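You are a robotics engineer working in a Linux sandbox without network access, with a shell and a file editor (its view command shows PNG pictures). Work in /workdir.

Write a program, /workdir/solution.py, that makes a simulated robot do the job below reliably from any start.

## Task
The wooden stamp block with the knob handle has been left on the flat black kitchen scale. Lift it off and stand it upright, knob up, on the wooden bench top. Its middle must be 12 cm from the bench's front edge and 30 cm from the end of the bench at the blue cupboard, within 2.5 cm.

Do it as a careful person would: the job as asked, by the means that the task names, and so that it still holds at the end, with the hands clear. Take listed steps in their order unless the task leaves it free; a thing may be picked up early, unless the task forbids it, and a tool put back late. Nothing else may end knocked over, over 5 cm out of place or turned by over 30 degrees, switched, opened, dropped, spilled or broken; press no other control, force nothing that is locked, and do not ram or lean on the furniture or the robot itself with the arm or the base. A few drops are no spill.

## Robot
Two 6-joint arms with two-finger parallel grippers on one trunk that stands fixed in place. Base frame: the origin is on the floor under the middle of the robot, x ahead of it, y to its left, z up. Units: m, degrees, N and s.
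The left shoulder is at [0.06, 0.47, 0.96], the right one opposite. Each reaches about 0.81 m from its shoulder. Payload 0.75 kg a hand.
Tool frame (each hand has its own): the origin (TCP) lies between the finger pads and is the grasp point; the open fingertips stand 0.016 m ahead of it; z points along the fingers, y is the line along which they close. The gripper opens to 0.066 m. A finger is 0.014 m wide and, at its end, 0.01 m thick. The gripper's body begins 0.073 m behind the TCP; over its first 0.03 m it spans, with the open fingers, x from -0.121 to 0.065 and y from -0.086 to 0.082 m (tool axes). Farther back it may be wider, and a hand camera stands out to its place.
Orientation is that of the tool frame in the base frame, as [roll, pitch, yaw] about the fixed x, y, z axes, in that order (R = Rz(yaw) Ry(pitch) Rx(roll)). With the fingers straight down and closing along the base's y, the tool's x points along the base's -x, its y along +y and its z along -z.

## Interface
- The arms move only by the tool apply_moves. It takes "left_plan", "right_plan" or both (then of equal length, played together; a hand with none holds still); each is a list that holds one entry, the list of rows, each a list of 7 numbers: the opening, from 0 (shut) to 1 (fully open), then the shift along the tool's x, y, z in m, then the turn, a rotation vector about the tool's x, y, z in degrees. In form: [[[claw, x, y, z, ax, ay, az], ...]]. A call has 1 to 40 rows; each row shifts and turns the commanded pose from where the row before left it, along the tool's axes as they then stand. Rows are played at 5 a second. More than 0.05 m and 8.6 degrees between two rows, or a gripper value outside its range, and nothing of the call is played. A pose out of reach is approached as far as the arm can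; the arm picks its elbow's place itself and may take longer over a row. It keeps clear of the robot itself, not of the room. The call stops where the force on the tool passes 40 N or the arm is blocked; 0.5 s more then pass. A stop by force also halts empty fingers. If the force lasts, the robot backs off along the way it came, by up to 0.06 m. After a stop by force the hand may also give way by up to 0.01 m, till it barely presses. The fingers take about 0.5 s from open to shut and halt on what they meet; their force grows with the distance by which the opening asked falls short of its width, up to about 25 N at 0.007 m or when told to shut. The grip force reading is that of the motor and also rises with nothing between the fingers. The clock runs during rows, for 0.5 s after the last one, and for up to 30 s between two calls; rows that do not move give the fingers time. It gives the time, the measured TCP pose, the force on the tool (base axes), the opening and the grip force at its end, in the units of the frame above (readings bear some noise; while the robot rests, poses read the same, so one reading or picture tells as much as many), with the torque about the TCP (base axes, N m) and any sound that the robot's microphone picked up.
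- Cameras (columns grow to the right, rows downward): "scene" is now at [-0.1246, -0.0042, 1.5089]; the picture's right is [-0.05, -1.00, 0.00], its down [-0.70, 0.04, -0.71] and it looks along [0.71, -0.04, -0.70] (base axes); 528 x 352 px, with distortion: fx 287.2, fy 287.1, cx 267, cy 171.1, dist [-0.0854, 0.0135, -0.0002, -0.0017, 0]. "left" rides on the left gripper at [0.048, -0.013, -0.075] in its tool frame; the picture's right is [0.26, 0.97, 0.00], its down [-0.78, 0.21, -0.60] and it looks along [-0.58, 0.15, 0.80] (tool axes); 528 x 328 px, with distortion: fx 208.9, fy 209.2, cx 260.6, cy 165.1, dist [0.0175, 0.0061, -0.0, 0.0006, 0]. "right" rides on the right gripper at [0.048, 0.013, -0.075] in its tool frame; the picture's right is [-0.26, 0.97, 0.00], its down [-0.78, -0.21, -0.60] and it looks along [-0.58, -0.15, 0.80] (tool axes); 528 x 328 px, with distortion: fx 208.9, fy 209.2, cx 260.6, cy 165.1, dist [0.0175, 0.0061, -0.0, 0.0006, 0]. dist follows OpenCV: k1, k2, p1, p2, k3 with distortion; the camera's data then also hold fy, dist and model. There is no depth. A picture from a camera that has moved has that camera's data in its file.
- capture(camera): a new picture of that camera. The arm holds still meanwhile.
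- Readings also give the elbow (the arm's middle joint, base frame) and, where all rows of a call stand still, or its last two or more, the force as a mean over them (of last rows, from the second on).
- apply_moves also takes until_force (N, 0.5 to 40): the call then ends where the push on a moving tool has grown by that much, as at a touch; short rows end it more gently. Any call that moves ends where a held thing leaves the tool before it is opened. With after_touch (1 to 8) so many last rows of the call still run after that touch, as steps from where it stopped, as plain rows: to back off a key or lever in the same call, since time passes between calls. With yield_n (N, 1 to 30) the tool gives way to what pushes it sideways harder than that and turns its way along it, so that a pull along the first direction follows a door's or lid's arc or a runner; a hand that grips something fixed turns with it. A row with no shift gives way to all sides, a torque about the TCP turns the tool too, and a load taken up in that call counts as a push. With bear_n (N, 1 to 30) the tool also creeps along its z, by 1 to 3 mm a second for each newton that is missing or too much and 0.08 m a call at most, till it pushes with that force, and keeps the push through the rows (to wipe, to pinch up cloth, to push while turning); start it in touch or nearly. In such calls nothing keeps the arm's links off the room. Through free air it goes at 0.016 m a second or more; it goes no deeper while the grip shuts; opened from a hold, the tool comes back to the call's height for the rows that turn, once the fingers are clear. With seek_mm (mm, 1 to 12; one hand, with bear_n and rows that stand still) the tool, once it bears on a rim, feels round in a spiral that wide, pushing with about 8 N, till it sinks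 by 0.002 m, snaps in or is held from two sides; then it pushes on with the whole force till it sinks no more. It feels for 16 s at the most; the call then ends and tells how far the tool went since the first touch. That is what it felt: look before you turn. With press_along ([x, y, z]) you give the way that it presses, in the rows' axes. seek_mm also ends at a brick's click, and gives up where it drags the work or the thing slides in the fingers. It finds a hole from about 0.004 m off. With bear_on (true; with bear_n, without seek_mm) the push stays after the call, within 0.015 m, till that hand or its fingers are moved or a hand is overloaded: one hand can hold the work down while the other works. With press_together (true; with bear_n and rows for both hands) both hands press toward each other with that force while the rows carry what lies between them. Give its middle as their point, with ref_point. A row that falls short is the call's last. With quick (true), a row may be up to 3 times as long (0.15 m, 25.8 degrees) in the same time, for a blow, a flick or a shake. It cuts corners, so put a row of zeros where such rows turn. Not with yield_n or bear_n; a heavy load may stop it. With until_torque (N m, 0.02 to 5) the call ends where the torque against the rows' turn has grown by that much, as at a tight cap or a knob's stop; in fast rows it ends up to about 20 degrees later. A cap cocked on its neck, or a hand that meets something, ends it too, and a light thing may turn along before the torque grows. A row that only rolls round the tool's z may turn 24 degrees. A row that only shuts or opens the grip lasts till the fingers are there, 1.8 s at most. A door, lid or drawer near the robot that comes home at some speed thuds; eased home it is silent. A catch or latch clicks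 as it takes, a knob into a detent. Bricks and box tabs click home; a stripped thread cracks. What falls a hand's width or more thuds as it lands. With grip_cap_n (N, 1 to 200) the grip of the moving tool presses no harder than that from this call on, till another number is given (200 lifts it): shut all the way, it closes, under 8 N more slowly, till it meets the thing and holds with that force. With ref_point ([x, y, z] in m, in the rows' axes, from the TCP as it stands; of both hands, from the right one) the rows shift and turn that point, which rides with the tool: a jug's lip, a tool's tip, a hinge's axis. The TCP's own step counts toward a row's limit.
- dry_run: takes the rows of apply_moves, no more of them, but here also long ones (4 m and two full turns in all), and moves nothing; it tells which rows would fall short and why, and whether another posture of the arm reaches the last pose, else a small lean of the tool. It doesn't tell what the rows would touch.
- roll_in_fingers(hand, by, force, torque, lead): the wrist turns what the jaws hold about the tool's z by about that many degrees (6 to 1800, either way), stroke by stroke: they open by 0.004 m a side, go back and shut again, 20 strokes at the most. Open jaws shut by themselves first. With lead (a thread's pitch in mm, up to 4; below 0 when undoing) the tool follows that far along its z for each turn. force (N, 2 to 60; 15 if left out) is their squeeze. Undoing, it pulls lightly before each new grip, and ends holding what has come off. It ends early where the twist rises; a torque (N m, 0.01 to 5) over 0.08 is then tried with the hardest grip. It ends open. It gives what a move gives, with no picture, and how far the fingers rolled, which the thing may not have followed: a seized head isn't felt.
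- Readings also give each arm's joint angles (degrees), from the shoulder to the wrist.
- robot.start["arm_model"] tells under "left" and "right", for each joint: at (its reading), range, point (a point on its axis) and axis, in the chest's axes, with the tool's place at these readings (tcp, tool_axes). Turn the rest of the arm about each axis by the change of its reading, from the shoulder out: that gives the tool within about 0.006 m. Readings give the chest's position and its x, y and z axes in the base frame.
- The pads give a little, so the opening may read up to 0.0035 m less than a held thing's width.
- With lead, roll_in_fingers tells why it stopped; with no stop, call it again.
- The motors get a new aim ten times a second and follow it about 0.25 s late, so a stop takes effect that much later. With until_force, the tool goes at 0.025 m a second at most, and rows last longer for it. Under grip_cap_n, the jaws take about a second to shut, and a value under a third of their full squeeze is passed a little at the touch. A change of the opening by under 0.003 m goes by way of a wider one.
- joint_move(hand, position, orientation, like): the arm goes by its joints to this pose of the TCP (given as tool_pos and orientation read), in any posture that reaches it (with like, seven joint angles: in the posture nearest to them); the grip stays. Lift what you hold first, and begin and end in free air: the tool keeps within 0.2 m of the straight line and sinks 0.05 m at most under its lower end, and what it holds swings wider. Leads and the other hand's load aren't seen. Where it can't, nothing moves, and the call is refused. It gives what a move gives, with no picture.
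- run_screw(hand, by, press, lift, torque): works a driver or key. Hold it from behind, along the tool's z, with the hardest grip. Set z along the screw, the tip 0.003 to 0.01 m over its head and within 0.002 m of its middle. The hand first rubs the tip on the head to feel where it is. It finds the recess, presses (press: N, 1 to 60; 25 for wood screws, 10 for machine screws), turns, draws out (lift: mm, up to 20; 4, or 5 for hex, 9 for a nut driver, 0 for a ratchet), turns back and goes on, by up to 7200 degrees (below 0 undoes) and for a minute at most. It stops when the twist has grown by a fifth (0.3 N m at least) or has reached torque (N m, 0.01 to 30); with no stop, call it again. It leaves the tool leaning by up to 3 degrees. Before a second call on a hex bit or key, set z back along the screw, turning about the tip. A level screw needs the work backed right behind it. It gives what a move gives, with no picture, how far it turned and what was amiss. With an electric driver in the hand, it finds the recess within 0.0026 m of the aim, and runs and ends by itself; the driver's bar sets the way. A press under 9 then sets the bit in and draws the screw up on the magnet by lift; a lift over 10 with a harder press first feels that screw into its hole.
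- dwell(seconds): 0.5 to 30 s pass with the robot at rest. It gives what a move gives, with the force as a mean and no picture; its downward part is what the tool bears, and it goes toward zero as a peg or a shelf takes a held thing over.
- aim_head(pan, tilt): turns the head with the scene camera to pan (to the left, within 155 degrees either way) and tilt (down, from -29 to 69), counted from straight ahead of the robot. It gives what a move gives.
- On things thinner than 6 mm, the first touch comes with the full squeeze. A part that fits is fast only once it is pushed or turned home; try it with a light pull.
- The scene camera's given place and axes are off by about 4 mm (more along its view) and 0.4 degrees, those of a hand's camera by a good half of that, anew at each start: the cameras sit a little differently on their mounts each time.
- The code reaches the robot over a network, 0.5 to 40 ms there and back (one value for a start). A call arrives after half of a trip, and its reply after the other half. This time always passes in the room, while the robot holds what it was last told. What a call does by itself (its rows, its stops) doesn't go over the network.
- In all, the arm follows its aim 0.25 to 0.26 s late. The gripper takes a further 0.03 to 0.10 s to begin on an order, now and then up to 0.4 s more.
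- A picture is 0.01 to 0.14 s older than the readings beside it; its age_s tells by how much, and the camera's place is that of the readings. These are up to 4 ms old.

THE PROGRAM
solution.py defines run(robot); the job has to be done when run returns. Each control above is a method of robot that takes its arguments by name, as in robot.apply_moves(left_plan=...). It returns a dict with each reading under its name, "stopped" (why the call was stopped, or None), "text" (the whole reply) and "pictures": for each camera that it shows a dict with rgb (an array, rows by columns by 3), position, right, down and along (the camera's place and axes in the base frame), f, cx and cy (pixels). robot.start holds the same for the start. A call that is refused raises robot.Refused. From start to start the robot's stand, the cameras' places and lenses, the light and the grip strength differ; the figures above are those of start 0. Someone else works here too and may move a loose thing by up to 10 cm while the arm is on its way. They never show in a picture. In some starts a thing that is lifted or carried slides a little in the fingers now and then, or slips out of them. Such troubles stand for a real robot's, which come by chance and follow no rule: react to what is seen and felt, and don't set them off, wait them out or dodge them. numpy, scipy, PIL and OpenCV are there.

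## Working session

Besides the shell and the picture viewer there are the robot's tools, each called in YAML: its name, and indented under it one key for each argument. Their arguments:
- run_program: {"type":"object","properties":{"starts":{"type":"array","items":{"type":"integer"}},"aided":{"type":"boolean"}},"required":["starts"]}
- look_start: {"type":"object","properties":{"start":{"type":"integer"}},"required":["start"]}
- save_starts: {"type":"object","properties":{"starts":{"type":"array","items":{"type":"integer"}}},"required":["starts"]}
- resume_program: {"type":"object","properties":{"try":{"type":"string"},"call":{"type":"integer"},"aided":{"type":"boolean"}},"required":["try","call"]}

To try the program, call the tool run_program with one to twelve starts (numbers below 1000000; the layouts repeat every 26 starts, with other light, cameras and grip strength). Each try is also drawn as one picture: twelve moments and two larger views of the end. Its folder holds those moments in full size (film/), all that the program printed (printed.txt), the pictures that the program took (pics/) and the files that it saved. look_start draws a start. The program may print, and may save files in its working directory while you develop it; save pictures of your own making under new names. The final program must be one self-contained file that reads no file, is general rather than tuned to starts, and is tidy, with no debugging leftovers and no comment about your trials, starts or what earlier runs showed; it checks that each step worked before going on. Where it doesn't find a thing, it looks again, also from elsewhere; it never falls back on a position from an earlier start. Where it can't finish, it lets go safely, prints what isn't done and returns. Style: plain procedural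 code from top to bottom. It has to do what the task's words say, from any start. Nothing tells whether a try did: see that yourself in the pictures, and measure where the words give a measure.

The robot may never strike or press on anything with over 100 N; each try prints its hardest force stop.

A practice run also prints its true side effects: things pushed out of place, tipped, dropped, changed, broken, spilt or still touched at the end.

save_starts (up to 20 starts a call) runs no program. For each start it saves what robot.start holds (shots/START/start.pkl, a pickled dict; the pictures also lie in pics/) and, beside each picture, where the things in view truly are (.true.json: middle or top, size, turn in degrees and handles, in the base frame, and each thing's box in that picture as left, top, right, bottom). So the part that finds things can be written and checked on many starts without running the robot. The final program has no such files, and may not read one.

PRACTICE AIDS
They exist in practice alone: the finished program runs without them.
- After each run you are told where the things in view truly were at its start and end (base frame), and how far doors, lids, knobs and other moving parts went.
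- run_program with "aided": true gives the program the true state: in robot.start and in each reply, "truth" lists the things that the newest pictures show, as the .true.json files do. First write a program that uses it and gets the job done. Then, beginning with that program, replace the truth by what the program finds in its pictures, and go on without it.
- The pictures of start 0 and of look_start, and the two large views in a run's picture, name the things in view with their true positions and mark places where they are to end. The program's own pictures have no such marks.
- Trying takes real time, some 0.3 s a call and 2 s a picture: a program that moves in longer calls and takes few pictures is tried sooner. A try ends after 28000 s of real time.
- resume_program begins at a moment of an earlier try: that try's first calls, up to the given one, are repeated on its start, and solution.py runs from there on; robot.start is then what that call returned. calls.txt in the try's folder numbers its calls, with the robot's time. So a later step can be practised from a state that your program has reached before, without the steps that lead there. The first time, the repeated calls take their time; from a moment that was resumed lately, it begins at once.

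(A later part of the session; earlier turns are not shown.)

```bash
cd /workdir && sed -n 420,653p solution.py
```

```text
        note_readings(arm, robot.joint_move(hand=hand, position=rest.tolist(), orientation=[180, 0, 180],
                                            like=list(robot.start[hand + "_joint angles"])))
    except robot.Refused:
        return move(robot, arm, rest, leaning(0, 0))
    if np.linalg.norm(arm["tcp"] - rest) > 0.03:
        arm["pos"], arm["rot"] = arm["tcp"], arm["axes"]
        return move(robot, arm, rest, leaning(0, 0))
    arm["pos"], arm["rot"] = rest, leaning(0, 0)
    return True


def outward(arm, point):
    return heading_of(point - arm["shoulder"])


def within_reach(arm, point, grip):
    """Whether the arm can hold its hand at that point in that grip: (heading, lean, roll)."""
    wrist = point - WRIST_TO_TCP * leaning(*grip)[:, 2]
    return (np.linalg.norm(wrist - arm["shoulder"]) < WRIST_REACH
            and abs(wrapped(grip[0] - outward(arm, point))) < WRIST_TWIST)


def possible_grips(arms, stamp, spot):
    """Ways to move the stamp, the best first: an arm, its grip at the knob and its grip at the spot."""
    knob, axes = stamp["pose"]
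    if stamp["stands"]:
        for lean in range(35, 70, 5):
            for arm in arms:
                yield arm, (outward(arm, knob), lean, 0), (outward(arm, spot), lean, 0)
        return
    # A lying stamp is taken leaning toward its block; half a turn of the wrist then stands it up.
    to_block = heading_of(-axes[:, 2])
    for arm in arms:
        yield arm, (to_block, 42, 0), (outward(arm, spot) + 20, 46, 180)
    # Where no arm can lean that way, the stamp is first laid down turned to a way that one can.
    handy = [heading for heading in sorted(range(-120, 121, 10), key=abs)
             if any(within_reach(arm, spot + CLEARANCE * UP, (heading, 38, 0)) for arm in arms)]
    for askew in (0, 180, 20, -20, 160, 200):
        for arm in arms:
            for heading in handy:
                yield arm, (wrapped(to_block + askew), 40, 0), (wrapped(heading + askew), 40, 0)


def choose_grips(arms, stamp, spot):
    knob, axes = stamp["pose"]
    for arm, take, put in possible_grips(arms, stamp, spot):
        over_spot = spot + (knob_height(leaning(*put) @ leaning(*take).T @ axes) + CLEARANCE) * UP
        if within_reach(arm, knob + CLEARANCE * UP, take) and within_reach(arm, over_spot, put):
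            return arm, np.array(take), np.array(put)
    return None


# ---------------------------------------------------------------- the steps of the job

def look_with_head(robot):
    """Turn the head one way after another until it shows the stamp: (picture, bench, stamp), or what was found."""
    seen = None, None, None
    for pan, tilt in HEAD_VIEWS:
        robot.aim_head(pan=pan, tilt=tilt)
        pic = picture(robot, "scene")
        bench = find_bench(pic)
        if bench:
            seen = pic, bench, find_stamp(pic, bench)
            if seen[2]:
                break
    return seen


def look_with_hands(robot, arms, bench):
    """Hold a hand over one part of the bench after another until it shows the stamp: (picture, stamp) or None."""
    for arm in arms:
        for place in HAND_VIEWS[arm["hand"]]:
            move(robot, arm, np.array(place), leaning(outward(arm, place), 0))
            pic = picture(robot, arm["hand"])
            if not go_to_rest(robot, arm):
                return None
            stamp = find_stamp(pic, bench)
            if stamp:
                return pic, stamp
    return None


def reach_for_knob(robot, arm, bench, stamp, rot):
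    """Bring the open fingers round the knob, looking at each stage; the stamp's pose as the hand sees it."""
    pose = stamp["pose"]
    # A standing knob is taken deep between the pads; at a lying one the fingertips must clear the bench.
    seat = rot @ [0.002, 0, 0.008] if stamp["stands"] else 0.006 * UP
    if not move(robot, arm, pose[0] + rot @ [0.025, 0, -0.11] + 0.02 * UP * (not stamp["stands"]), rot):
        return None
    pose = refind_stamp(picture(robot, arm["hand"]), bench, pose, 0.04)
    if pose is None:
        return None
    for standoff in ([0.006, 0, -0.055], [0, 0, -0.018], [0, 0, 0]):
        if not move_onto(robot, arm, pose[0] + seat + rot @ standoff):
            return None
        pose = refind_stamp(picture(robot, arm["hand"]), bench, pose, 0.02)
        if pose is None:
            return None
    return pose if np.linalg.norm(pose[0] + seat - arm["tcp"]) < 0.009 else None


def in_tool(arm, pose):
    return arm["axes"].T @ (pose[0] - arm["tcp"]), arm["axes"].T @ pose[1]


def look_at_held(robot, arm, bench, held):
    """How the stamp sits in the hand now, in the tool's axes; None if it has left the fingers."""
    if not holds_knob(arm):
        return None
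    if held[1][0, 2] > 0 or held[1][2, 2] > 0:
        return held  # taken up lying: the camera sees too little of the block
    expected = arm["tcp"] + arm["axes"] @ held[0], arm["axes"] @ held[1]
    pose = find_held_stamp(picture(robot, arm["hand"]), bench, expected)
    return held if pose is None else in_tool(arm, pose)


def hand_over(place, rot, held):
    """Where the hand is when the held stamp has its knob over `place` and its lowest point at that height."""
    return place + knob_height(rot @ held[1]) * UP - rot @ held[0]


def carrying_path(pic, bench, start, spot, count):
    """Places from `start` to the spot that are clear of the bench and of the scale."""
    maps = colour_maps(pic, bench)
    path = np.linspace(start, spot, count)
    for point in path:
        around = disc(np.r_[point[:2], BENCH_HEIGHT], [0.02, 0.04, 0.06])
        point[2] = BENCH_HEIGHT + CLEARANCE + SCALE_HEIGHT * (dark_share(pic, maps, around) > 0.02)
    return path


def set_down(robot, arm):
    """Lower the hand in short steps until it no longer follows, ease the push off again and open."""
    lags = [arm["tcp"][2] - arm["pos"][2]]
    for _ in range(24):
        if not move(robot, arm, arm["pos"] - 0.004 * UP) or not holds_knob(arm):
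            return False
        lags.append(arm["tcp"][2] - arm["pos"][2])
        if len(lags) > 3 and lags[-1] > np.median(lags[-6:-2]) + 0.0045:
            return move(robot, arm, arm["pos"] + 0.004 * UP) and set_claw(robot, arm, 1.0)
    return False


def withdraw(robot, arm):
    """Set down what the hand still holds, back it off along its fingers and take it to its resting place."""
    if holds_knob(arm):
        set_down(robot, arm)
    if arm["width"] < 0.005:
        # Empty fingers rise first: opening them beside a dropped stamp could knock it over.
        move(robot, arm, arm["pos"] + 0.04 * UP - 0.01 * arm["rot"][:, 2], step=0.02)
    if arm["claw"] < 1:
        set_claw(robot, arm, 1.0)
    high = REST[arm["hand"]][2] - 0.03
    if arm["pos"][2] < high:
        back = arm["pos"] - 0.07 * arm["rot"][:, 2] + 0.02 * UP
        over = back + 0.2 * (REST[arm["hand"]] - back)
        follow(robot, arm, [(back, arm["rot"]), (np.r_[over[:2], max(over[2], high)], arm["rot"])], 0.02)
    return go_to_rest(robot, arm)


def transfer(robot, pic, bench, stamp, spot, arm, take, put):
    """One attempt to take the stamp to the spot. Returns what went wrong, if anything."""
    pose = reach_for_knob(robot, arm, bench, stamp, leaning(*take))
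    if pose is None:
        return NOT_THERE
    # The hand and the head place the same knob differently; that difference carries over to the spot.
    offset = pose[0] - stamp["pose"][0]
    held = in_tool(arm, pose)
    at_spot = leaning(*put)
    plumb = at_spot @ held[1][:, 2]
    if not set_claw(robot, arm, 0.0) or not holds_knob(arm):
        return "the fingers did not get the knob"

    lifted = move(robot, arm, arm["pos"] + (CLEARANCE + SAG) * UP, step=0.01)
    held = look_at_held(robot, arm, bench, held)
    if held is None:
        return "the stamp slipped out of the fingers in the lift"
    if not lifted:
        return "the lift was stopped"

    start = stamp["pose"][0]
    count = 2 + int(max(np.linalg.norm((spot - start)[:2]) / 0.02, np.abs(put - take).sum() / 7))
    rots = [leaning(*grip) for grip in np.linspace(take, put, count)]
    path = carrying_path(pic, bench, start, spot, count) + offset
    carried = follow(robot, arm, [(hand_over(place, rot, held), rot) for place, rot in zip(path, rots)][1:], 0.025)
    held = look_at_held(robot, arm, bench, held)
    if held is None:
        return "the stamp slipped out of the fingers on the way"
    if not carried:
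        return "the carry was stopped"

    # If the stamp has swung in the fingers, the hand tips it back so that it lands flat.
    tip = Rotation.align_vectors([plumb], [at_spot @ held[1][:, 2]])[0]
    if np.degrees(tip.magnitude()) > 10:
        at_spot = turn(tip.as_rotvec() * min(1, np.radians(15) / tip.magnitude())) @ at_spot
    above = hand_over(spot + offset + (0.008 + SAG) * UP, at_spot, held)
    if not move(robot, arm, above, at_spot, step=0.006) or not set_down(robot, arm):
        return "the stamp did not come to rest on the bench"
    return None


def run(robot):
    left, right = arms = [new_arm(robot, "left"), new_arm(robot, "right")]
    if not go_to_rest(robot, right) or not go_to_rest(robot, left):
        print("Not done: the arms could not be taken out of the way; the stamp was not touched.")
        return

    troubles = []
    for attempt in range(ATTEMPTS + 1):
        pic, bench, stamp = look_with_head(robot)
        if bench and (stamp is None or troubles[-2:] == [NOT_THERE] * 2):
            pic, stamp = look_with_hands(robot, arms, bench) or (pic, stamp)
        if stamp is None:
            print(f"Not done: the {'stamp' if bench else 'corner of the bench'} was not found.")
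            return
        spot = bench_point(bench, *((FROM_FRONT, FROM_END) if stamp["stands"] else RIGHTING_PLACE))
        from_front, from_end = bench_measures(bench, stamp["pose"][0])
        miss = np.hypot(from_front - FROM_FRONT, from_end - FROM_END)
        state = (f"the stamp {'stands' if stamp['stands'] else 'lies'} {100 * from_front:.1f} cm "
                 f"from the front edge and {100 * from_end:.1f} cm from the end at the cupboard")
        on_bench = stamp["stands"] and stamp["support"] == BENCH_HEIGHT
        if on_bench and miss < (AIMED_WITHIN if attempt < ATTEMPTS else ALLOWED_WITHIN):
            print(f"Done: {state}.")
            return
        grips = choose_grips(arms, stamp, spot)
        if attempt == ATTEMPTS or grips is None:
            print(f"Not done: {state}{'' if grips else ', out of reach'}.")
            return
        troubles.append(transfer(robot, pic, bench, stamp, spot, *grips))
        if troubles[-1]:
            print(f"Attempt {attempt + 1}: {troubles[-1]}.")
        if not withdraw(robot, grips[0]):
            print("Not done: the hand has let go, but could not be taken clear of the bench.")
            return
```

```bash
cd /workdir && ls runs/020_start118 runs/020_start118/film; cat runs/020_start118/printed.txt
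```

```text
runs/020_start118:
calls.txt
film
film.png
pics
printed.txt
solution.py

runs/020_start118/film:
00_0s.png
01_4s.png
02_4s.png
03_10s.png
04_16s.png
05_21s.png
06_21s.png
07_27s.png
08_32s.png
09_33s.png
10_33s.png
11_33s.png
Done: the stamp stands 11.3 cm from the front edge and 29.2 cm from the end at the cupboard.
```

View /workdir/runs/020_start118/film.png

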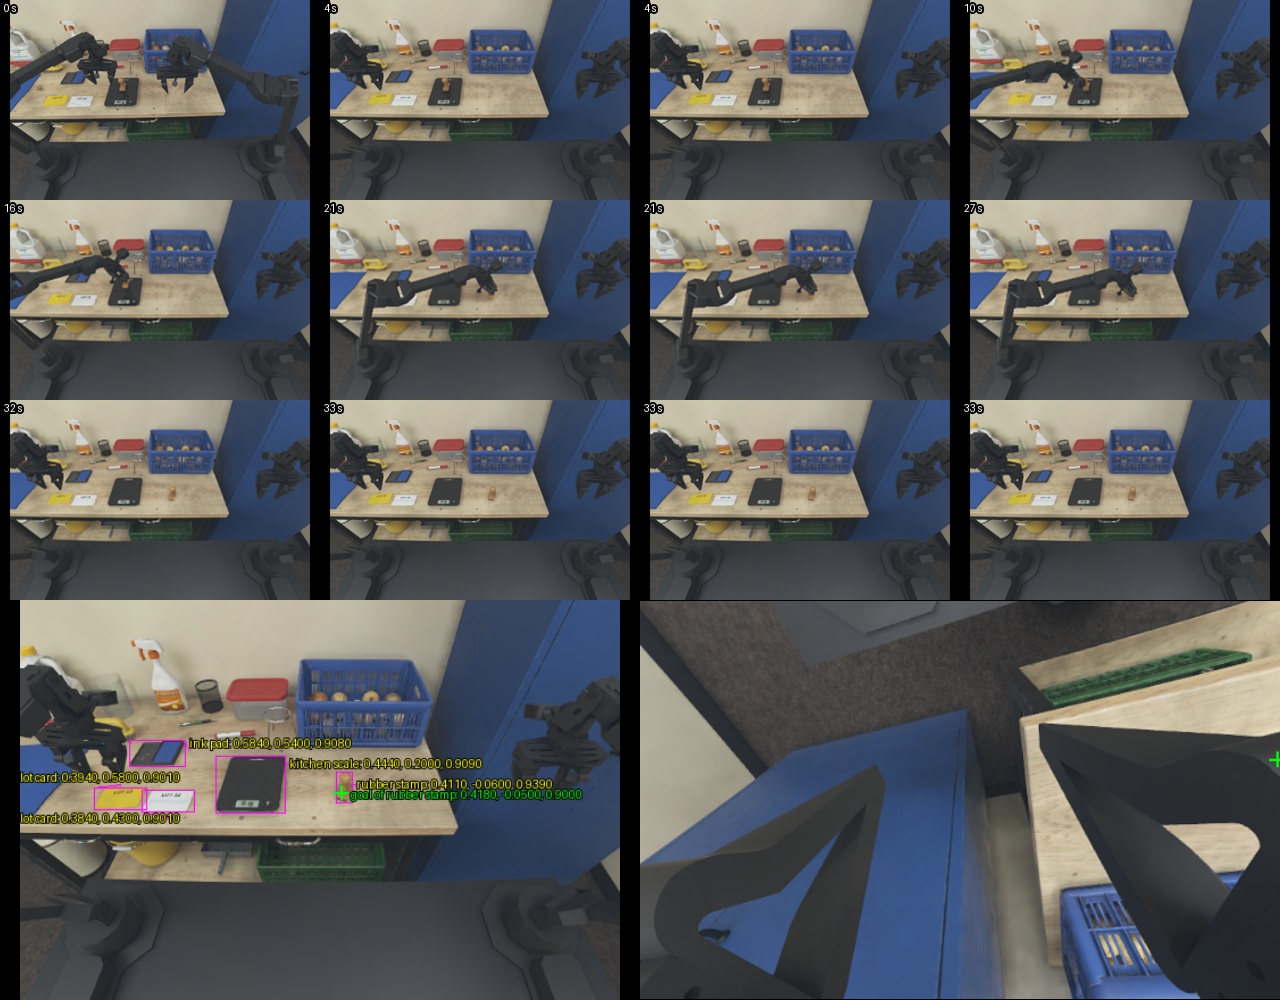

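run_program:
  starts: [4201,4202,4203,4204,4205,4206,4207,4208,4209,4210,4211,4212]

```text
start 4201: the program ran to its end; ended at 33 s after 29 calls; force stops 0; side effects: none; picture: runs/021_start4201/film.png
truly, at the start (base frame, m): rubber stamp middle [0.462, 0.2, 0.957], turned 0.0 degrees; packing bench top top [0.619, 0.4, 0.9], turned -90.0 degrees; kitchen scale tare button middle [0.358, 0.145, 0.919], slid to -0.0 (shut 0.0, open 0.002); kitchen scale middle [0.444, 0.2, 0.909], turned -90.0 degrees; lot card middle [0.384, 0.43, 0.901], turned -90.0 degrees; large sizing ring middle [0.66, 0.136, 0.949], turned 0.0 degrees; lot card middle [0.394, 0.58, 0.901], turned -86.0 degrees; right packing bench drawer middle [0.492, 0.071, 0.778], slid to 0.0 (shut 0.0, open 0.415); marker pen middle [0.674, 0.3, 0.909], turned -82.0 degrees; small onion middle [0.657, -0.094, 0.938], turned 0.0 degrees; onion middle [0.666, -0.024, 0.941], turned 0.0 degrees; ink pad middle [0.584, 0.54, 0.908], turned 0.0 degrees; onion middle [0.664, -0.191, 0.939], turned 0.0 degrees
truly, at the end (base frame, m): rubber stamp middle [0.415, -0.056, 0.939], turned -22.0 degrees; packing bench top top [0.619, 0.4, 0.9], turned -90.0 degrees; lot card middle [0.384, 0.43, 0.901], turned -90.0 degrees; lot card middle [0.394, 0.58, 0.901], turned -86.0 degrees; kitchen scale middle [0.444, 0.2, 0.909], turned -90.0 degrees; kitchen scale tare button middle [0.358, 0.145, 0.919], slid to -0.0 (shut 0.0, open 0.002); ink pad middle [0.584, 0.54, 0.908], turned 0.0 degrees
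truly, parts that move: kitchen scale tare button slides from 0 (shut) to 2 (open) mm: -0 at the start, -0 to -0 on the way, -0 at the end; right packing bench drawer slides from 0 (shut) to 415 (open) mm: 0 at the start, 0 to 0 on the way, 0 at the end
Done: the stamp stands 11.7 cm from the front edge and 29.6 cm from the end at the cupboard.

start 4202: the program ran to its end; ended at 32 s after 27 calls; force stops 0; side effects: none; picture: runs/021_start4202/film.png
truly, at the start (base frame, m): rubber stamp middle [0.462, 0.2, 0.957], turned 0.0 degrees; packing bench top top [0.619, 0.4, 0.9], turned -90.0 degrees; kitchen scale tare button middle [0.358, 0.145, 0.919], slid to -0.0 (shut 0.0, open 0.002); lot card middle [0.394, 0.58, 0.901], turned -86.0 degrees; microfibre cloth middle [0.485, 0.969, 0.903]; kitchen scale middle [0.444, 0.2, 0.909], turned -90.0 degrees; left packing bench drawer middle [0.492, 0.729, 0.778], slid to 0.0 (shut 0.0, open 0.415); right packing bench drawer middle [0.492, 0.071, 0.778], slid to 0.0 (shut 0.0, open 0.415); lot card middle [0.384, 0.43, 0.901], turned -90.0 degrees; small onion middle [0.657, -0.094, 0.938], turned 0.0 degrees; onion middle [0.666, -0.024, 0.941], turned 0.0 degrees; scrubbing brush middle [0.674, 0.733, 0.942], turned -90.0 degrees; onion middle [0.664, -0.191, 0.939], turned 0.0 degrees; ink pad middle [0.584, 0.54, 0.908], turned 0.0 degrees; large sizing ring middle [0.66, 0.136, 0.949], turned 0.0 degrees
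truly, at the end (base frame, m): rubber stamp middle [0.413, -0.051, 0.939], turned -21.0 degrees; packing bench top top [0.619, 0.4, 0.9], turned -90.0 degrees; lot card middle [0.384, 0.43, 0.901], turned -90.0 degrees; lot card middle [0.394, 0.58, 0.901], turned -86.0 degrees; kitchen scale middle [0.444, 0.2, 0.909], turned -90.0 degrees; kitchen scale tare button middle [0.358, 0.145, 0.919], slid to -0.0 (shut 0.0, open 0.002); ink pad middle [0.584, 0.54, 0.908], turned 0.0 degrees
truly, parts that move: kitchen scale tare button slides from 0 (shut) to 2 (open) mm: -0 at the start, -0 to -0 on the way, -0 at the end; left packing bench drawer slides from 0 (shut) to 415 (open) mm: 0 at the start, 0 to 0 on the way, 0 at the end; right packing bench drawer slides from 0 (shut) to 415 (open) mm: 0 at the start, 0 to 0 on the way, 0 at the end
Done: the stamp stands 11.4 cm from the front edge and 29.9 cm from the end at the cupboard.

start 4203: the program ran to its end; ended at 33 s after 29 calls; force stops 0; side effects: none; picture: runs/021_start4203/film.png
truly, at the start (base frame, m): rubber stamp middle [0.462, 0.2, 0.957], turned 0.0 degrees; kitchen scale tare button middle [0.358, 0.145, 0.919], slid to -0.0 (shut 0.0, open 0.002); kitchen scale middle [0.444, 0.2, 0.909], turned -90.0 degrees; lot card middle [0.384, 0.43, 0.901], turned -90.0 degrees; right packing bench drawer middle [0.492, 0.071, 0.778], slid to 0.0 (shut 0.0, open 0.415); large sizing ring middle [0.66, 0.136, 0.949], turned 0.0 degrees; small onion middle [0.657, -0.094, 0.938], turned 0.0 degrees; onion middle [0.666, -0.024, 0.941], turned 0.0 degrees; marker pen middle [0.674, 0.3, 0.909], turned -82.0 degrees; onion middle [0.664, -0.191, 0.939], turned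 0.0 degrees
truly, at the end (base frame, m): rubber stamp middle [0.421, -0.056, 0.939], turned -22.0 degrees; packing bench top top [0.619, 0.4, 0.9], turned -90.0 degrees; lot card middle [0.384, 0.43, 0.901], turned -90.0 degrees; lot card middle [0.394, 0.58, 0.901], turned -86.0 degrees; kitchen scale middle [0.444, 0.2, 0.909], turned -90.0 degrees; kitchen scale tare button middle [0.358, 0.145, 0.919], slid to -0.0 (shut 0.0, open 0.002); ink pad middle [0.584, 0.54, 0.908], turned 0.0 degrees
truly, parts that move: kitchen scale tare button slides from 0 (shut) to 2 (open) mm: -0 at the start, -0 to -0 on the way, -0 at the end; right packing bench drawer slides from 0 (shut) to 415 (open) mm: 0 at the start, 0 to 0 on the way, 0 at the end
Done: the stamp stands 12.4 cm from the front edge and 29.6 cm from the end at the cupboard.

start 4204: the program ran to its end; ended at 33 s after 29 calls; force stops 0; side effects: none; picture: runs/021_start4204/film.png
truly, at the start (base frame, m): rubber stamp middle [0.462, 0.2, 0.957], turned 0.0 degrees; packing bench top top [0.619, 0.4, 0.9], turned -90.0 degrees; kitchen scale tare button middle [0.358, 0.145, 0.919], slid to -0.0 (shut 0.0, open 0.002); kitchen scale middle [0.444, 0.2, 0.909], turned -90.0 degrees; lot card middle [0.384, 0.43, 0.901], turned -90.0 degrees; large sizing ring middle [0.66, 0.136, 0.949], turned 0.0 degrees; right packing bench drawer middle [0.492, 0.071, 0.778], slid to 0.0 (shut 0.0, open 0.415); marker pen middle [0.674, 0.3, 0.909], turned -82.0 degrees; lot card middle [0.394, 0.58, 0.901], turned -86.0 degrees; ink pad middle [0.584, 0.54, 0.908], turned 0.0 degrees; onion middle [0.666, -0.024, 0.941], turned 0.0 degrees; small onion middle [0.657, -0.094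, 0.938], turned 0.0 degrees; onion middle [0.664, -0.191, 0.939], turned 0.0 degrees; onion middle [0.732, 0.02, 0.944], turned 0.0 degrees
truly, at the end (base frame, m): rubber stamp middle [0.415, -0.061, 0.939], turned -22.0 degrees; packing bench top top [0.619, 0.4, 0.9], turned -90.0 degrees; lot card middle [0.384, 0.43, 0.901], turned -90.0 degrees; lot card middle [0.394, 0.58, 0.901], turned -86.0 degrees; kitchen scale middle [0.444, 0.2, 0.909], turned -90.0 degrees; ink pad middle [0.584, 0.54, 0.908], turned 0.0 degrees
truly, parts that move: kitchen scale tare button slides from 0 (shut) to 2 (open) mm: -0 at the start, -0 to -0 on the way, -0 at the end; right packing bench drawer slides from 0 (shut) to 415 (open) mm: 0 at the start, 0 to 0 on the way, 0 at the end
Done: the stamp stands 11.9 cm from the front edge and 29.3 cm from the end at the cupboard.

start 4205: the program ran to its end; ended at 32 s after 29 calls; force stops 0; side effects: none; picture: runs/021_start4205/film.png
truly, at the start (base frame, m): rubber stamp middle [0.462, 0.2, 0.957], turned 0.0 degrees; packing bench top top [0.619, 0.4, 0.9], turned -90.0 degrees; kitchen scale tare button middle [0.358, 0.145, 0.919], slid to -0.0 (shut 0.0, open 0.002); kitchen scale middle [0.444, 0.2, 0.909], turned -90.0 degrees; lot card middle [0.384, 0.43, 0.901], turned -90.0 degrees; large sizing ring middle [0.66, 0.136, 0.949], turned 0.0 degrees; small onion middle [0.657, -0.094, 0.938], turned 0.0 degrees; right packing bench drawer middle [0.492, 0.071, 0.778], slid to 0.0 (shut 0.0, open 0.415); onion middle [0.666, -0.024, 0.941], turned 0.0 degrees; onion middle [0.664, -0.191, 0.939], turned 0.0 degrees
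truly, at the end (base frame, m): rubber stamp middle [0.42, -0.047, 0.939], turned -21.0 degrees; packing bench top top [0.619, 0.4, 0.9], turned -90.0 degrees; lot card middle [0.384, 0.43, 0.901], turned -90.0 degrees; lot card middle [0.394, 0.58, 0.901], turned -86.0 degrees; kitchen scale middle [0.444, 0.2, 0.909], turned -90.0 degrees; ink pad middle [0.584, 0.54, 0.908], turned 0.0 degrees
truly, parts that move: kitchen scale tare button slides from 0 (shut) to 2 (open) mm: -0 at the start, -0 to -0 on the way, -0 at the end; right packing bench drawer slides from 0 (shut) to 415 (open) mm: 0 at the start, 0 to 0 on the way, 0 at the end
Done: the stamp stands 12.1 cm from the front edge and 30.2 cm from the end at the cupboard.

start 4206: the program ran to its end; ended at 32 s after 29 calls; force stops 0; side effects: none; picture: runs/021_start4206/film.png
truly, at the start (base frame, m): rubber stamp middle [0.462, 0.2, 0.957], turned 0.0 degrees; packing bench top top [0.619, 0.4, 0.9], turned -90.0 degrees; kitchen scale tare button middle [0.358, 0.145, 0.919], slid to -0.0 (shut 0.0, open 0.002); kitchen scale middle [0.444, 0.2, 0.909], turned -90.0 degrees; lot card middle [0.384, 0.43, 0.901], turned -90.0 degrees; right packing bench drawer middle [0.492, 0.071, 0.778], slid to 0.0 (shut 0.0, open 0.415); small onion middle [0.657, -0.094, 0.938], turned 0.0 degrees; onion middle [0.666, -0.024, 0.941], turned 0.0 degrees; large sizing ring middle [0.66, 0.136, 0.949], turned 0.0 degrees; onion middle [0.664, -0.191, 0.939], turned 0.0 degrees; lot card middle [0.394, 0.58, 0.901], turned -86.0 degrees
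truly, at the end (base frame, m): rubber stamp middle [0.423, -0.043, 0.939], turned -22.0 degrees; packing bench top top [0.619, 0.4, 0.9], turned -90.0 degrees; lot card middle [0.384, 0.43, 0.901], turned -90.0 degrees; lot card middle [0.394, 0.58, 0.901], turned -86.0 degrees; kitchen scale middle [0.444, 0.2, 0.909], turned -90.0 degrees; kitchen scale tare button middle [0.358, 0.145, 0.919], slid to -0.0 (shut 0.0, open 0.002); ink pad middle [0.584, 0.54, 0.908], turned 0.0 degrees
truly, parts that move: kitchen scale tare button slides from 0 (shut) to 2 (open) mm: -0 at the start, -0 to -0 on the way, -0 at the end; right packing bench drawer slides from 0 (shut) to 415 (open) mm: 0 at the start, 0 to 0 on the way, 0 at the end
Done: the stamp stands 12.4 cm from the front edge and 30.4 cm from the end at the cupboard.

start 4207: the program ran to its end; ended at 31 s after 29 calls; force stops 0; side effects: none; picture: runs/021_start4207/film.png
truly, at the start (base frame, m): rubber stamp middle [0.462, 0.2, 0.957], turned 0.0 degrees; packing bench top top [0.619, 0.4, 0.9], turned -90.0 degrees; kitchen scale tare button middle [0.358, 0.145, 0.919], slid to -0.0 (shut 0.0, open 0.002); kitchen scale middle [0.444, 0.2, 0.909], turned -90.0 degrees; lot card middle [0.384, 0.43, 0.901], turned -90.0 degrees; large sizing ring middle [0.66, 0.136, 0.949], turned 0.0 degrees; right packing bench drawer middle [0.492, 0.071, 0.778], slid to 0.0 (shut 0.0, open 0.415); marker pen middle [0.674, 0.3, 0.909], turned -82.0 degrees; lot card middle [0.394, 0.58, 0.901], turned -86.0 degrees; small onion middle [0.657, -0.094, 0.938], turned 0.0 degrees; onion middle [0.666, -0.024, 0.941], turned 0.0 degrees; ink pad middle [0.584, 0.54, 0.908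], turned 0.0 degrees; onion middle [0.664, -0.191, 0.939], turned 0.0 degrees
truly, at the end (base frame, m): rubber stamp middle [0.422, -0.05, 0.939], turned -22.0 degrees; packing bench top top [0.619, 0.4, 0.9], turned -90.0 degrees; lot card middle [0.384, 0.43, 0.901], turned -90.0 degrees; lot card middle [0.394, 0.58, 0.901], turned -86.0 degrees; kitchen scale middle [0.444, 0.2, 0.909], turned -90.0 degrees; ink pad middle [0.584, 0.54, 0.908], turned 0.0 degrees
truly, parts that move: kitchen scale tare button slides from 0 (shut) to 2 (open) mm: -0 at the start, -0 to -0 on the way, -0 at the end; right packing bench drawer slides from 0 (shut) to 415 (open) mm: 0 at the start, 0 to 0 on the way, 0 at the end
Done: the stamp stands 12.2 cm from the front edge and 29.9 cm from the end at the cupboard.

start 4208: the program ran to its end; ended at 31 s after 29 calls; force stops 0; side effects: none; picture: runs/021_start4208/film.png
truly, at the start (base frame, m): rubber stamp middle [0.462, 0.2, 0.957], turned 0.0 degrees; packing bench top top [0.619, 0.4, 0.9], turned -90.0 degrees; kitchen scale tare button middle [0.358, 0.145, 0.919], slid to -0.0 (shut 0.0, open 0.002); kitchen scale middle [0.444, 0.2, 0.909], turned -90.0 degrees; lot card middle [0.384, 0.43, 0.901], turned -90.0 degrees; large sizing ring middle [0.66, 0.136, 0.949], turned 0.0 degrees; right packing bench drawer middle [0.492, 0.071, 0.778], slid to 0.0 (shut 0.0, open 0.415); marker pen middle [0.674, 0.3, 0.909], turned -82.0 degrees; lot card middle [0.394, 0.58, 0.901], turned -86.0 degrees; small onion middle [0.657, -0.094, 0.938], turned 0.0 degrees; ink pad middle [0.584, 0.54, 0.908], turned 0.0 degrees; onion middle [0.666, -0.024, 0.941], turned 0.0 degrees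; onion middle [0.664, -0.191, 0.939], turned 0.0 degrees
truly, at the end (base frame, m): rubber stamp middle [0.418, -0.052, 0.939], turned -22.0 degrees; packing bench top top [0.619, 0.4, 0.9], turned -90.0 degrees; lot card middle [0.384, 0.43, 0.901], turned -90.0 degrees; lot card middle [0.394, 0.58, 0.901], turned -86.0 degrees; kitchen scale middle [0.444, 0.2, 0.909], turned -90.0 degrees; kitchen scale tare button middle [0.358, 0.145, 0.919], slid to -0.0 (shut 0.0, open 0.002); ink pad middle [0.584, 0.54, 0.908], turned 0.0 degrees
truly, parts that move: kitchen scale tare button slides from 0 (shut) to 2 (open) mm: -0 at the start, -0 to -0 on the way, -0 at the end; right packing bench drawer slides from 0 (shut) to 415 (open) mm: 0 at the start, 0 to 0 on the way, 0 at the end
Done: the stamp stands 11.9 cm from the front edge and 29.7 cm from the end at the cupboard.

start 4209: the program ran to its end; ended at 34 s after 30 calls; force stops 0; side effects: none; picture: runs/021_start4209/film.png
truly, at the start (base frame, m): rubber stamp middle [0.462, 0.2, 0.957], turned 0.0 degrees; packing bench top top [0.619, 0.4, 0.9], turned -90.0 degrees; kitchen scale tare button middle [0.358, 0.145, 0.919], slid to -0.0 (shut 0.0, open 0.002); kitchen scale middle [0.444, 0.2, 0.909], turned -90.0 degrees; lot card middle [0.384, 0.43, 0.901], turned -90.0 degrees; right packing bench drawer middle [0.492, 0.071, 0.778], slid to 0.0 (shut 0.0, open 0.415); large sizing ring middle [0.66, 0.136, 0.949], turned 0.0 degrees; small onion middle [0.657, -0.094, 0.938], turned 0.0 degrees; onion middle [0.666, -0.024, 0.941], turned 0.0 degrees; onion middle [0.664, -0.191, 0.939], turned 0.0 degrees; marker pen middle [0.674, 0.3, 0.909], turned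 -82.0 degrees
truly, at the end (base frame, m): rubber stamp middle [0.422, -0.048, 0.939], turned -21.0 degrees; packing bench top top [0.619, 0.4, 0.9], turned -90.0 degrees; lot card middle [0.384, 0.43, 0.901], turned -90.0 degrees; lot card middle [0.394, 0.58, 0.901], turned -86.0 degrees; kitchen scale middle [0.444, 0.2, 0.909], turned -90.0 degrees; kitchen scale tare button middle [0.358, 0.145, 0.919], slid to -0.0 (shut 0.0, open 0.002); ink pad middle [0.584, 0.54, 0.908], turned 0.0 degrees
truly, parts that move: kitchen scale tare button slides from 0 (shut) to 2 (open) mm: -0 at the start, -0 to -0 on the way, -0 at the end; right packing bench drawer slides from 0 (shut) to 415 (open) mm: 0 at the start, 0 to 0 on the way, 0 at the end
Done: the stamp stands 12.3 cm from the front edge and 30.0 cm from the end at the cupboard.

start 4210: the program ran to its end; ended at 33 s after 29 calls; force stops 0; side effects: none; picture: runs/021_start4210/film.png
truly, at the start (base frame, m): rubber stamp middle [0.462, 0.2, 0.957], turned 0.0 degrees; packing bench top top [0.619, 0.4, 0.9], turned -90.0 degrees; kitchen scale tare button middle [0.358, 0.145, 0.919], slid to -0.0 (shut 0.0, open 0.002); lot card middle [0.394, 0.58, 0.901], turned -86.0 degrees; kitchen scale middle [0.444, 0.2, 0.909], turned -90.0 degrees; lot card middle [0.384, 0.43, 0.901], turned -90.0 degrees; right packing bench drawer middle [0.492, 0.071, 0.778], slid to 0.0 (shut 0.0, open 0.415); small onion middle [0.657, -0.094, 0.938], turned 0.0 degrees; onion middle [0.666, -0.024, 0.941], turned 0.0 degrees; onion middle [0.664, -0.191, 0.939], turned 0.0 degrees; large sizing ring middle [0.66, 0.136, 0.949], turned 0.0 degrees; left packing bench drawer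 middle [0.492, 0.729, 0.778], slid to 0.0 (shut 0.0, open 0.415); microfibre cloth middle [0.485, 0.969, 0.903]; ink pad middle [0.584, 0.54, 0.908], turned 0.0 degrees
truly, at the end (base frame, m): rubber stamp middle [0.42, -0.049, 0.939], turned -22.0 degrees; packing bench top top [0.619, 0.4, 0.9], turned -90.0 degrees; lot card middle [0.384, 0.43, 0.901], turned -90.0 degrees; lot card middle [0.394, 0.58, 0.901], turned -86.0 degrees; kitchen scale middle [0.444, 0.2, 0.909], turned -90.0 degrees; ink pad middle [0.584, 0.54, 0.908], turned 0.0 degrees
truly, parts that move: kitchen scale tare button slides from 0 (shut) to 2 (open) mm: -0 at the start, -0 to -0 on the way, -0 at the end; right packing bench drawer slides from 0 (shut) to 415 (open) mm: 0 at the start, 0 to 0 on the way, 0 at the end; left packing bench drawer slides from 0 (shut) to 415 (open) mm: 0 at the start, 0 to 0 on the way, 0 at the end
Done: the stamp stands 12.1 cm from the front edge and 29.8 cm from the end at the cupboard.

start 4211: the program ran to its end; ended at 32 s after 29 calls; force stops 0; side effects: none; picture: runs/021_start4211/film.png
truly, at the start (base frame, m): rubber stamp middle [0.462, 0.2, 0.957], turned 0.0 degrees; packing bench top top [0.619, 0.4, 0.9], turned -90.0 degrees; lot card middle [0.394, 0.58, 0.901], turned -86.0 degrees; kitchen scale tare button middle [0.358, 0.145, 0.919], slid to -0.0 (shut 0.0, open 0.002); microfibre cloth middle [0.485, 0.969, 0.903]; left packing bench drawer middle [0.492, 0.729, 0.778], slid to 0.0 (shut 0.0, open 0.415); kitchen scale middle [0.444, 0.2, 0.909], turned -90.0 degrees; lot card middle [0.384, 0.43, 0.901], turned -90.0 degrees; right packing bench drawer middle [0.492, 0.071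, 0.778], slid to 0.0 (shut 0.0, open 0.415); small onion middle [0.657, -0.094, 0.938], turned 0.0 degrees; onion middle [0.666, -0.024, 0.941], turned 0.0 degrees; scrubbing brush middle [0.674, 0.733, 0.942], turned -90.0 degrees; ink pad middle [0.584, 0.54, 0.908], turned 0.0 degrees; onion middle [0.664, -0.191, 0.939], turned 0.0 degrees; large sizing ring middle [0.66, 0.136, 0.949], turned 0.0 degrees
truly, at the end (base frame, m): rubber stamp middle [0.422, -0.055, 0.939], turned -22.0 degrees; packing bench top top [0.619, 0.4, 0.9], turned -90.0 degrees; lot card middle [0.384, 0.43, 0.901], turned -90.0 degrees; lot card middle [0.394, 0.58, 0.901], turned -86.0 degrees; kitchen scale middle [0.444, 0.2, 0.909], turned -90.0 degrees; ink pad middle [0.584, 0.54, 0.908], turned 0.0 degrees
truly, parts that move: kitchen scale tare button slides from 0 (shut) to 2 (open) mm: -0 at the start, -0 to -0 on the way, -0 at the end; left packing bench drawer slides from 0 (shut) to 415 (open) mm: 0 at the start, 0 to 0 on the way, 0 at the end; right packing bench drawer slides from 0 (shut) to 415 (open) mm: 0 at the start, 0 to 0 on the way, 0 at the end
Done: the stamp stands 12.4 cm from the front edge and 29.8 cm from the end at the cupboard.

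start 4212: the program ran to its end; ended at 33 s after 28 calls; force stops 0; side effects: none; picture: runs/021_start4212/film.png
truly, at the start (base frame, m): rubber stamp middle [0.462, 0.15, 0.957], turned 0.0 degrees; packing bench top top [0.619, 0.35, 0.9], turned -90.0 degrees; lot card middle [0.394, 0.53, 0.901], turned -86.0 degrees; kitchen scale tare button middle [0.358, 0.095, 0.919], slid to -0.0 (shut 0.0, open 0.002); microfibre cloth middle [0.485, 0.919, 0.903]; left packing bench drawer middle [0.492, 0.679, 0.778], slid to 0.0 (shut 0.0, open 0.415); kitchen scale middle [0.444, 0.15, 0.909], turned -90.0 degrees; scrubbing brush middle [0.674, 0.683, 0.942], turned -90.0 degrees; lot card middle [0.384, 0.38, 0.901], turned -90.0 degrees; ink pad middle [0.584, 0.49, 0.908], turned 0.0 degrees; right packing bench drawer middle [0.492, 0.021, 0.778], slid to 0.0 (shut 0.0, open 0.415); small onion middle [0.657, -0.144, 0.938], turned 0.0 degrees; onion middle [0.666, -0.074, 0.941], turned 0.0 degrees; onion middle [0.664, -0.241, 0.939], turned 0.0 degrees; hand brush middle [0.709, 0.95, 0.939], turned -90.0 degrees
truly, at the end (base frame, m): rubber stamp middle [0.423, -0.096, 0.939], turned -19.0 degrees; packing bench top top [0.619, 0.35, 0.9], turned -90.0 degrees; lot card middle [0.384, 0.38, 0.901], turned -90.0 degrees; lot card middle [0.394, 0.53, 0.901], turned -86.0 degrees; ink pad middle [0.584, 0.49, 0.908], turned 0.0 degrees; kitchen scale middle [0.444, 0.15, 0.909], turned -90.0 degrees; kitchen scale tare button middle [0.358, 0.095, 0.919], slid to -0.0 (shut 0.0, open 0.002)
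truly, parts that move: kitchen scale tare button slides from 0 (shut) to 2 (open) mm: -0 at the start, -0 to -0 on the way, -0 at the end; left packing bench drawer slides from 0 (shut) to 415 (open) mm: 0 at the start, 0 to 0 on the way, 0 at the end; right packing bench drawer slides from 0 (shut) to 415 (open) mm: 0 at the start, 0 to 0 on the way, 0 at the end
Done: the stamp stands 12.3 cm from the front edge and 30.1 cm from the end at the cupboard.
```

View /workdir/runs/021_start4204/film.png

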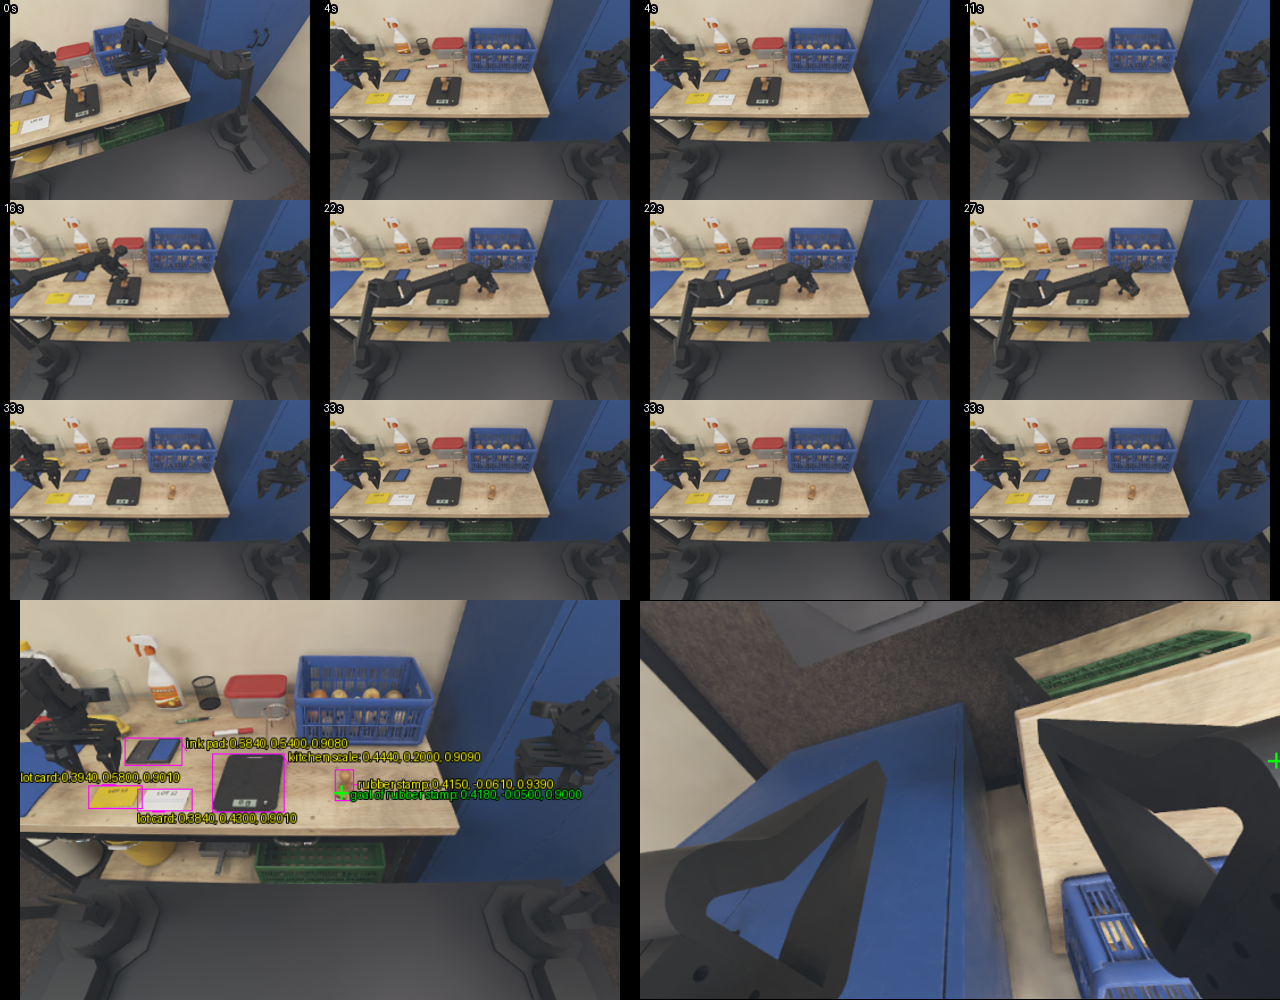

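```bash
cd /workdir && md5sum solution.py runs/021_start4204/solution.py runs/020_start112/solution.py && grep -L "^Done" runs/02[01]_*/printed.txt; grep -h "Attempt\|Not done" runs/02[01]_*/printed.txt; grep -n "open(\|truth\|imwrite\|pickle" solution.py
```

```text
cb1d7b64866163183232edf73a4be4d6  solution.py
cb1d7b64866163183232edf73a4be4d6  runs/021_start4204/solution.py
cb1d7b64866163183232edf73a4be4d6  runs/020_start112/solution.py
```

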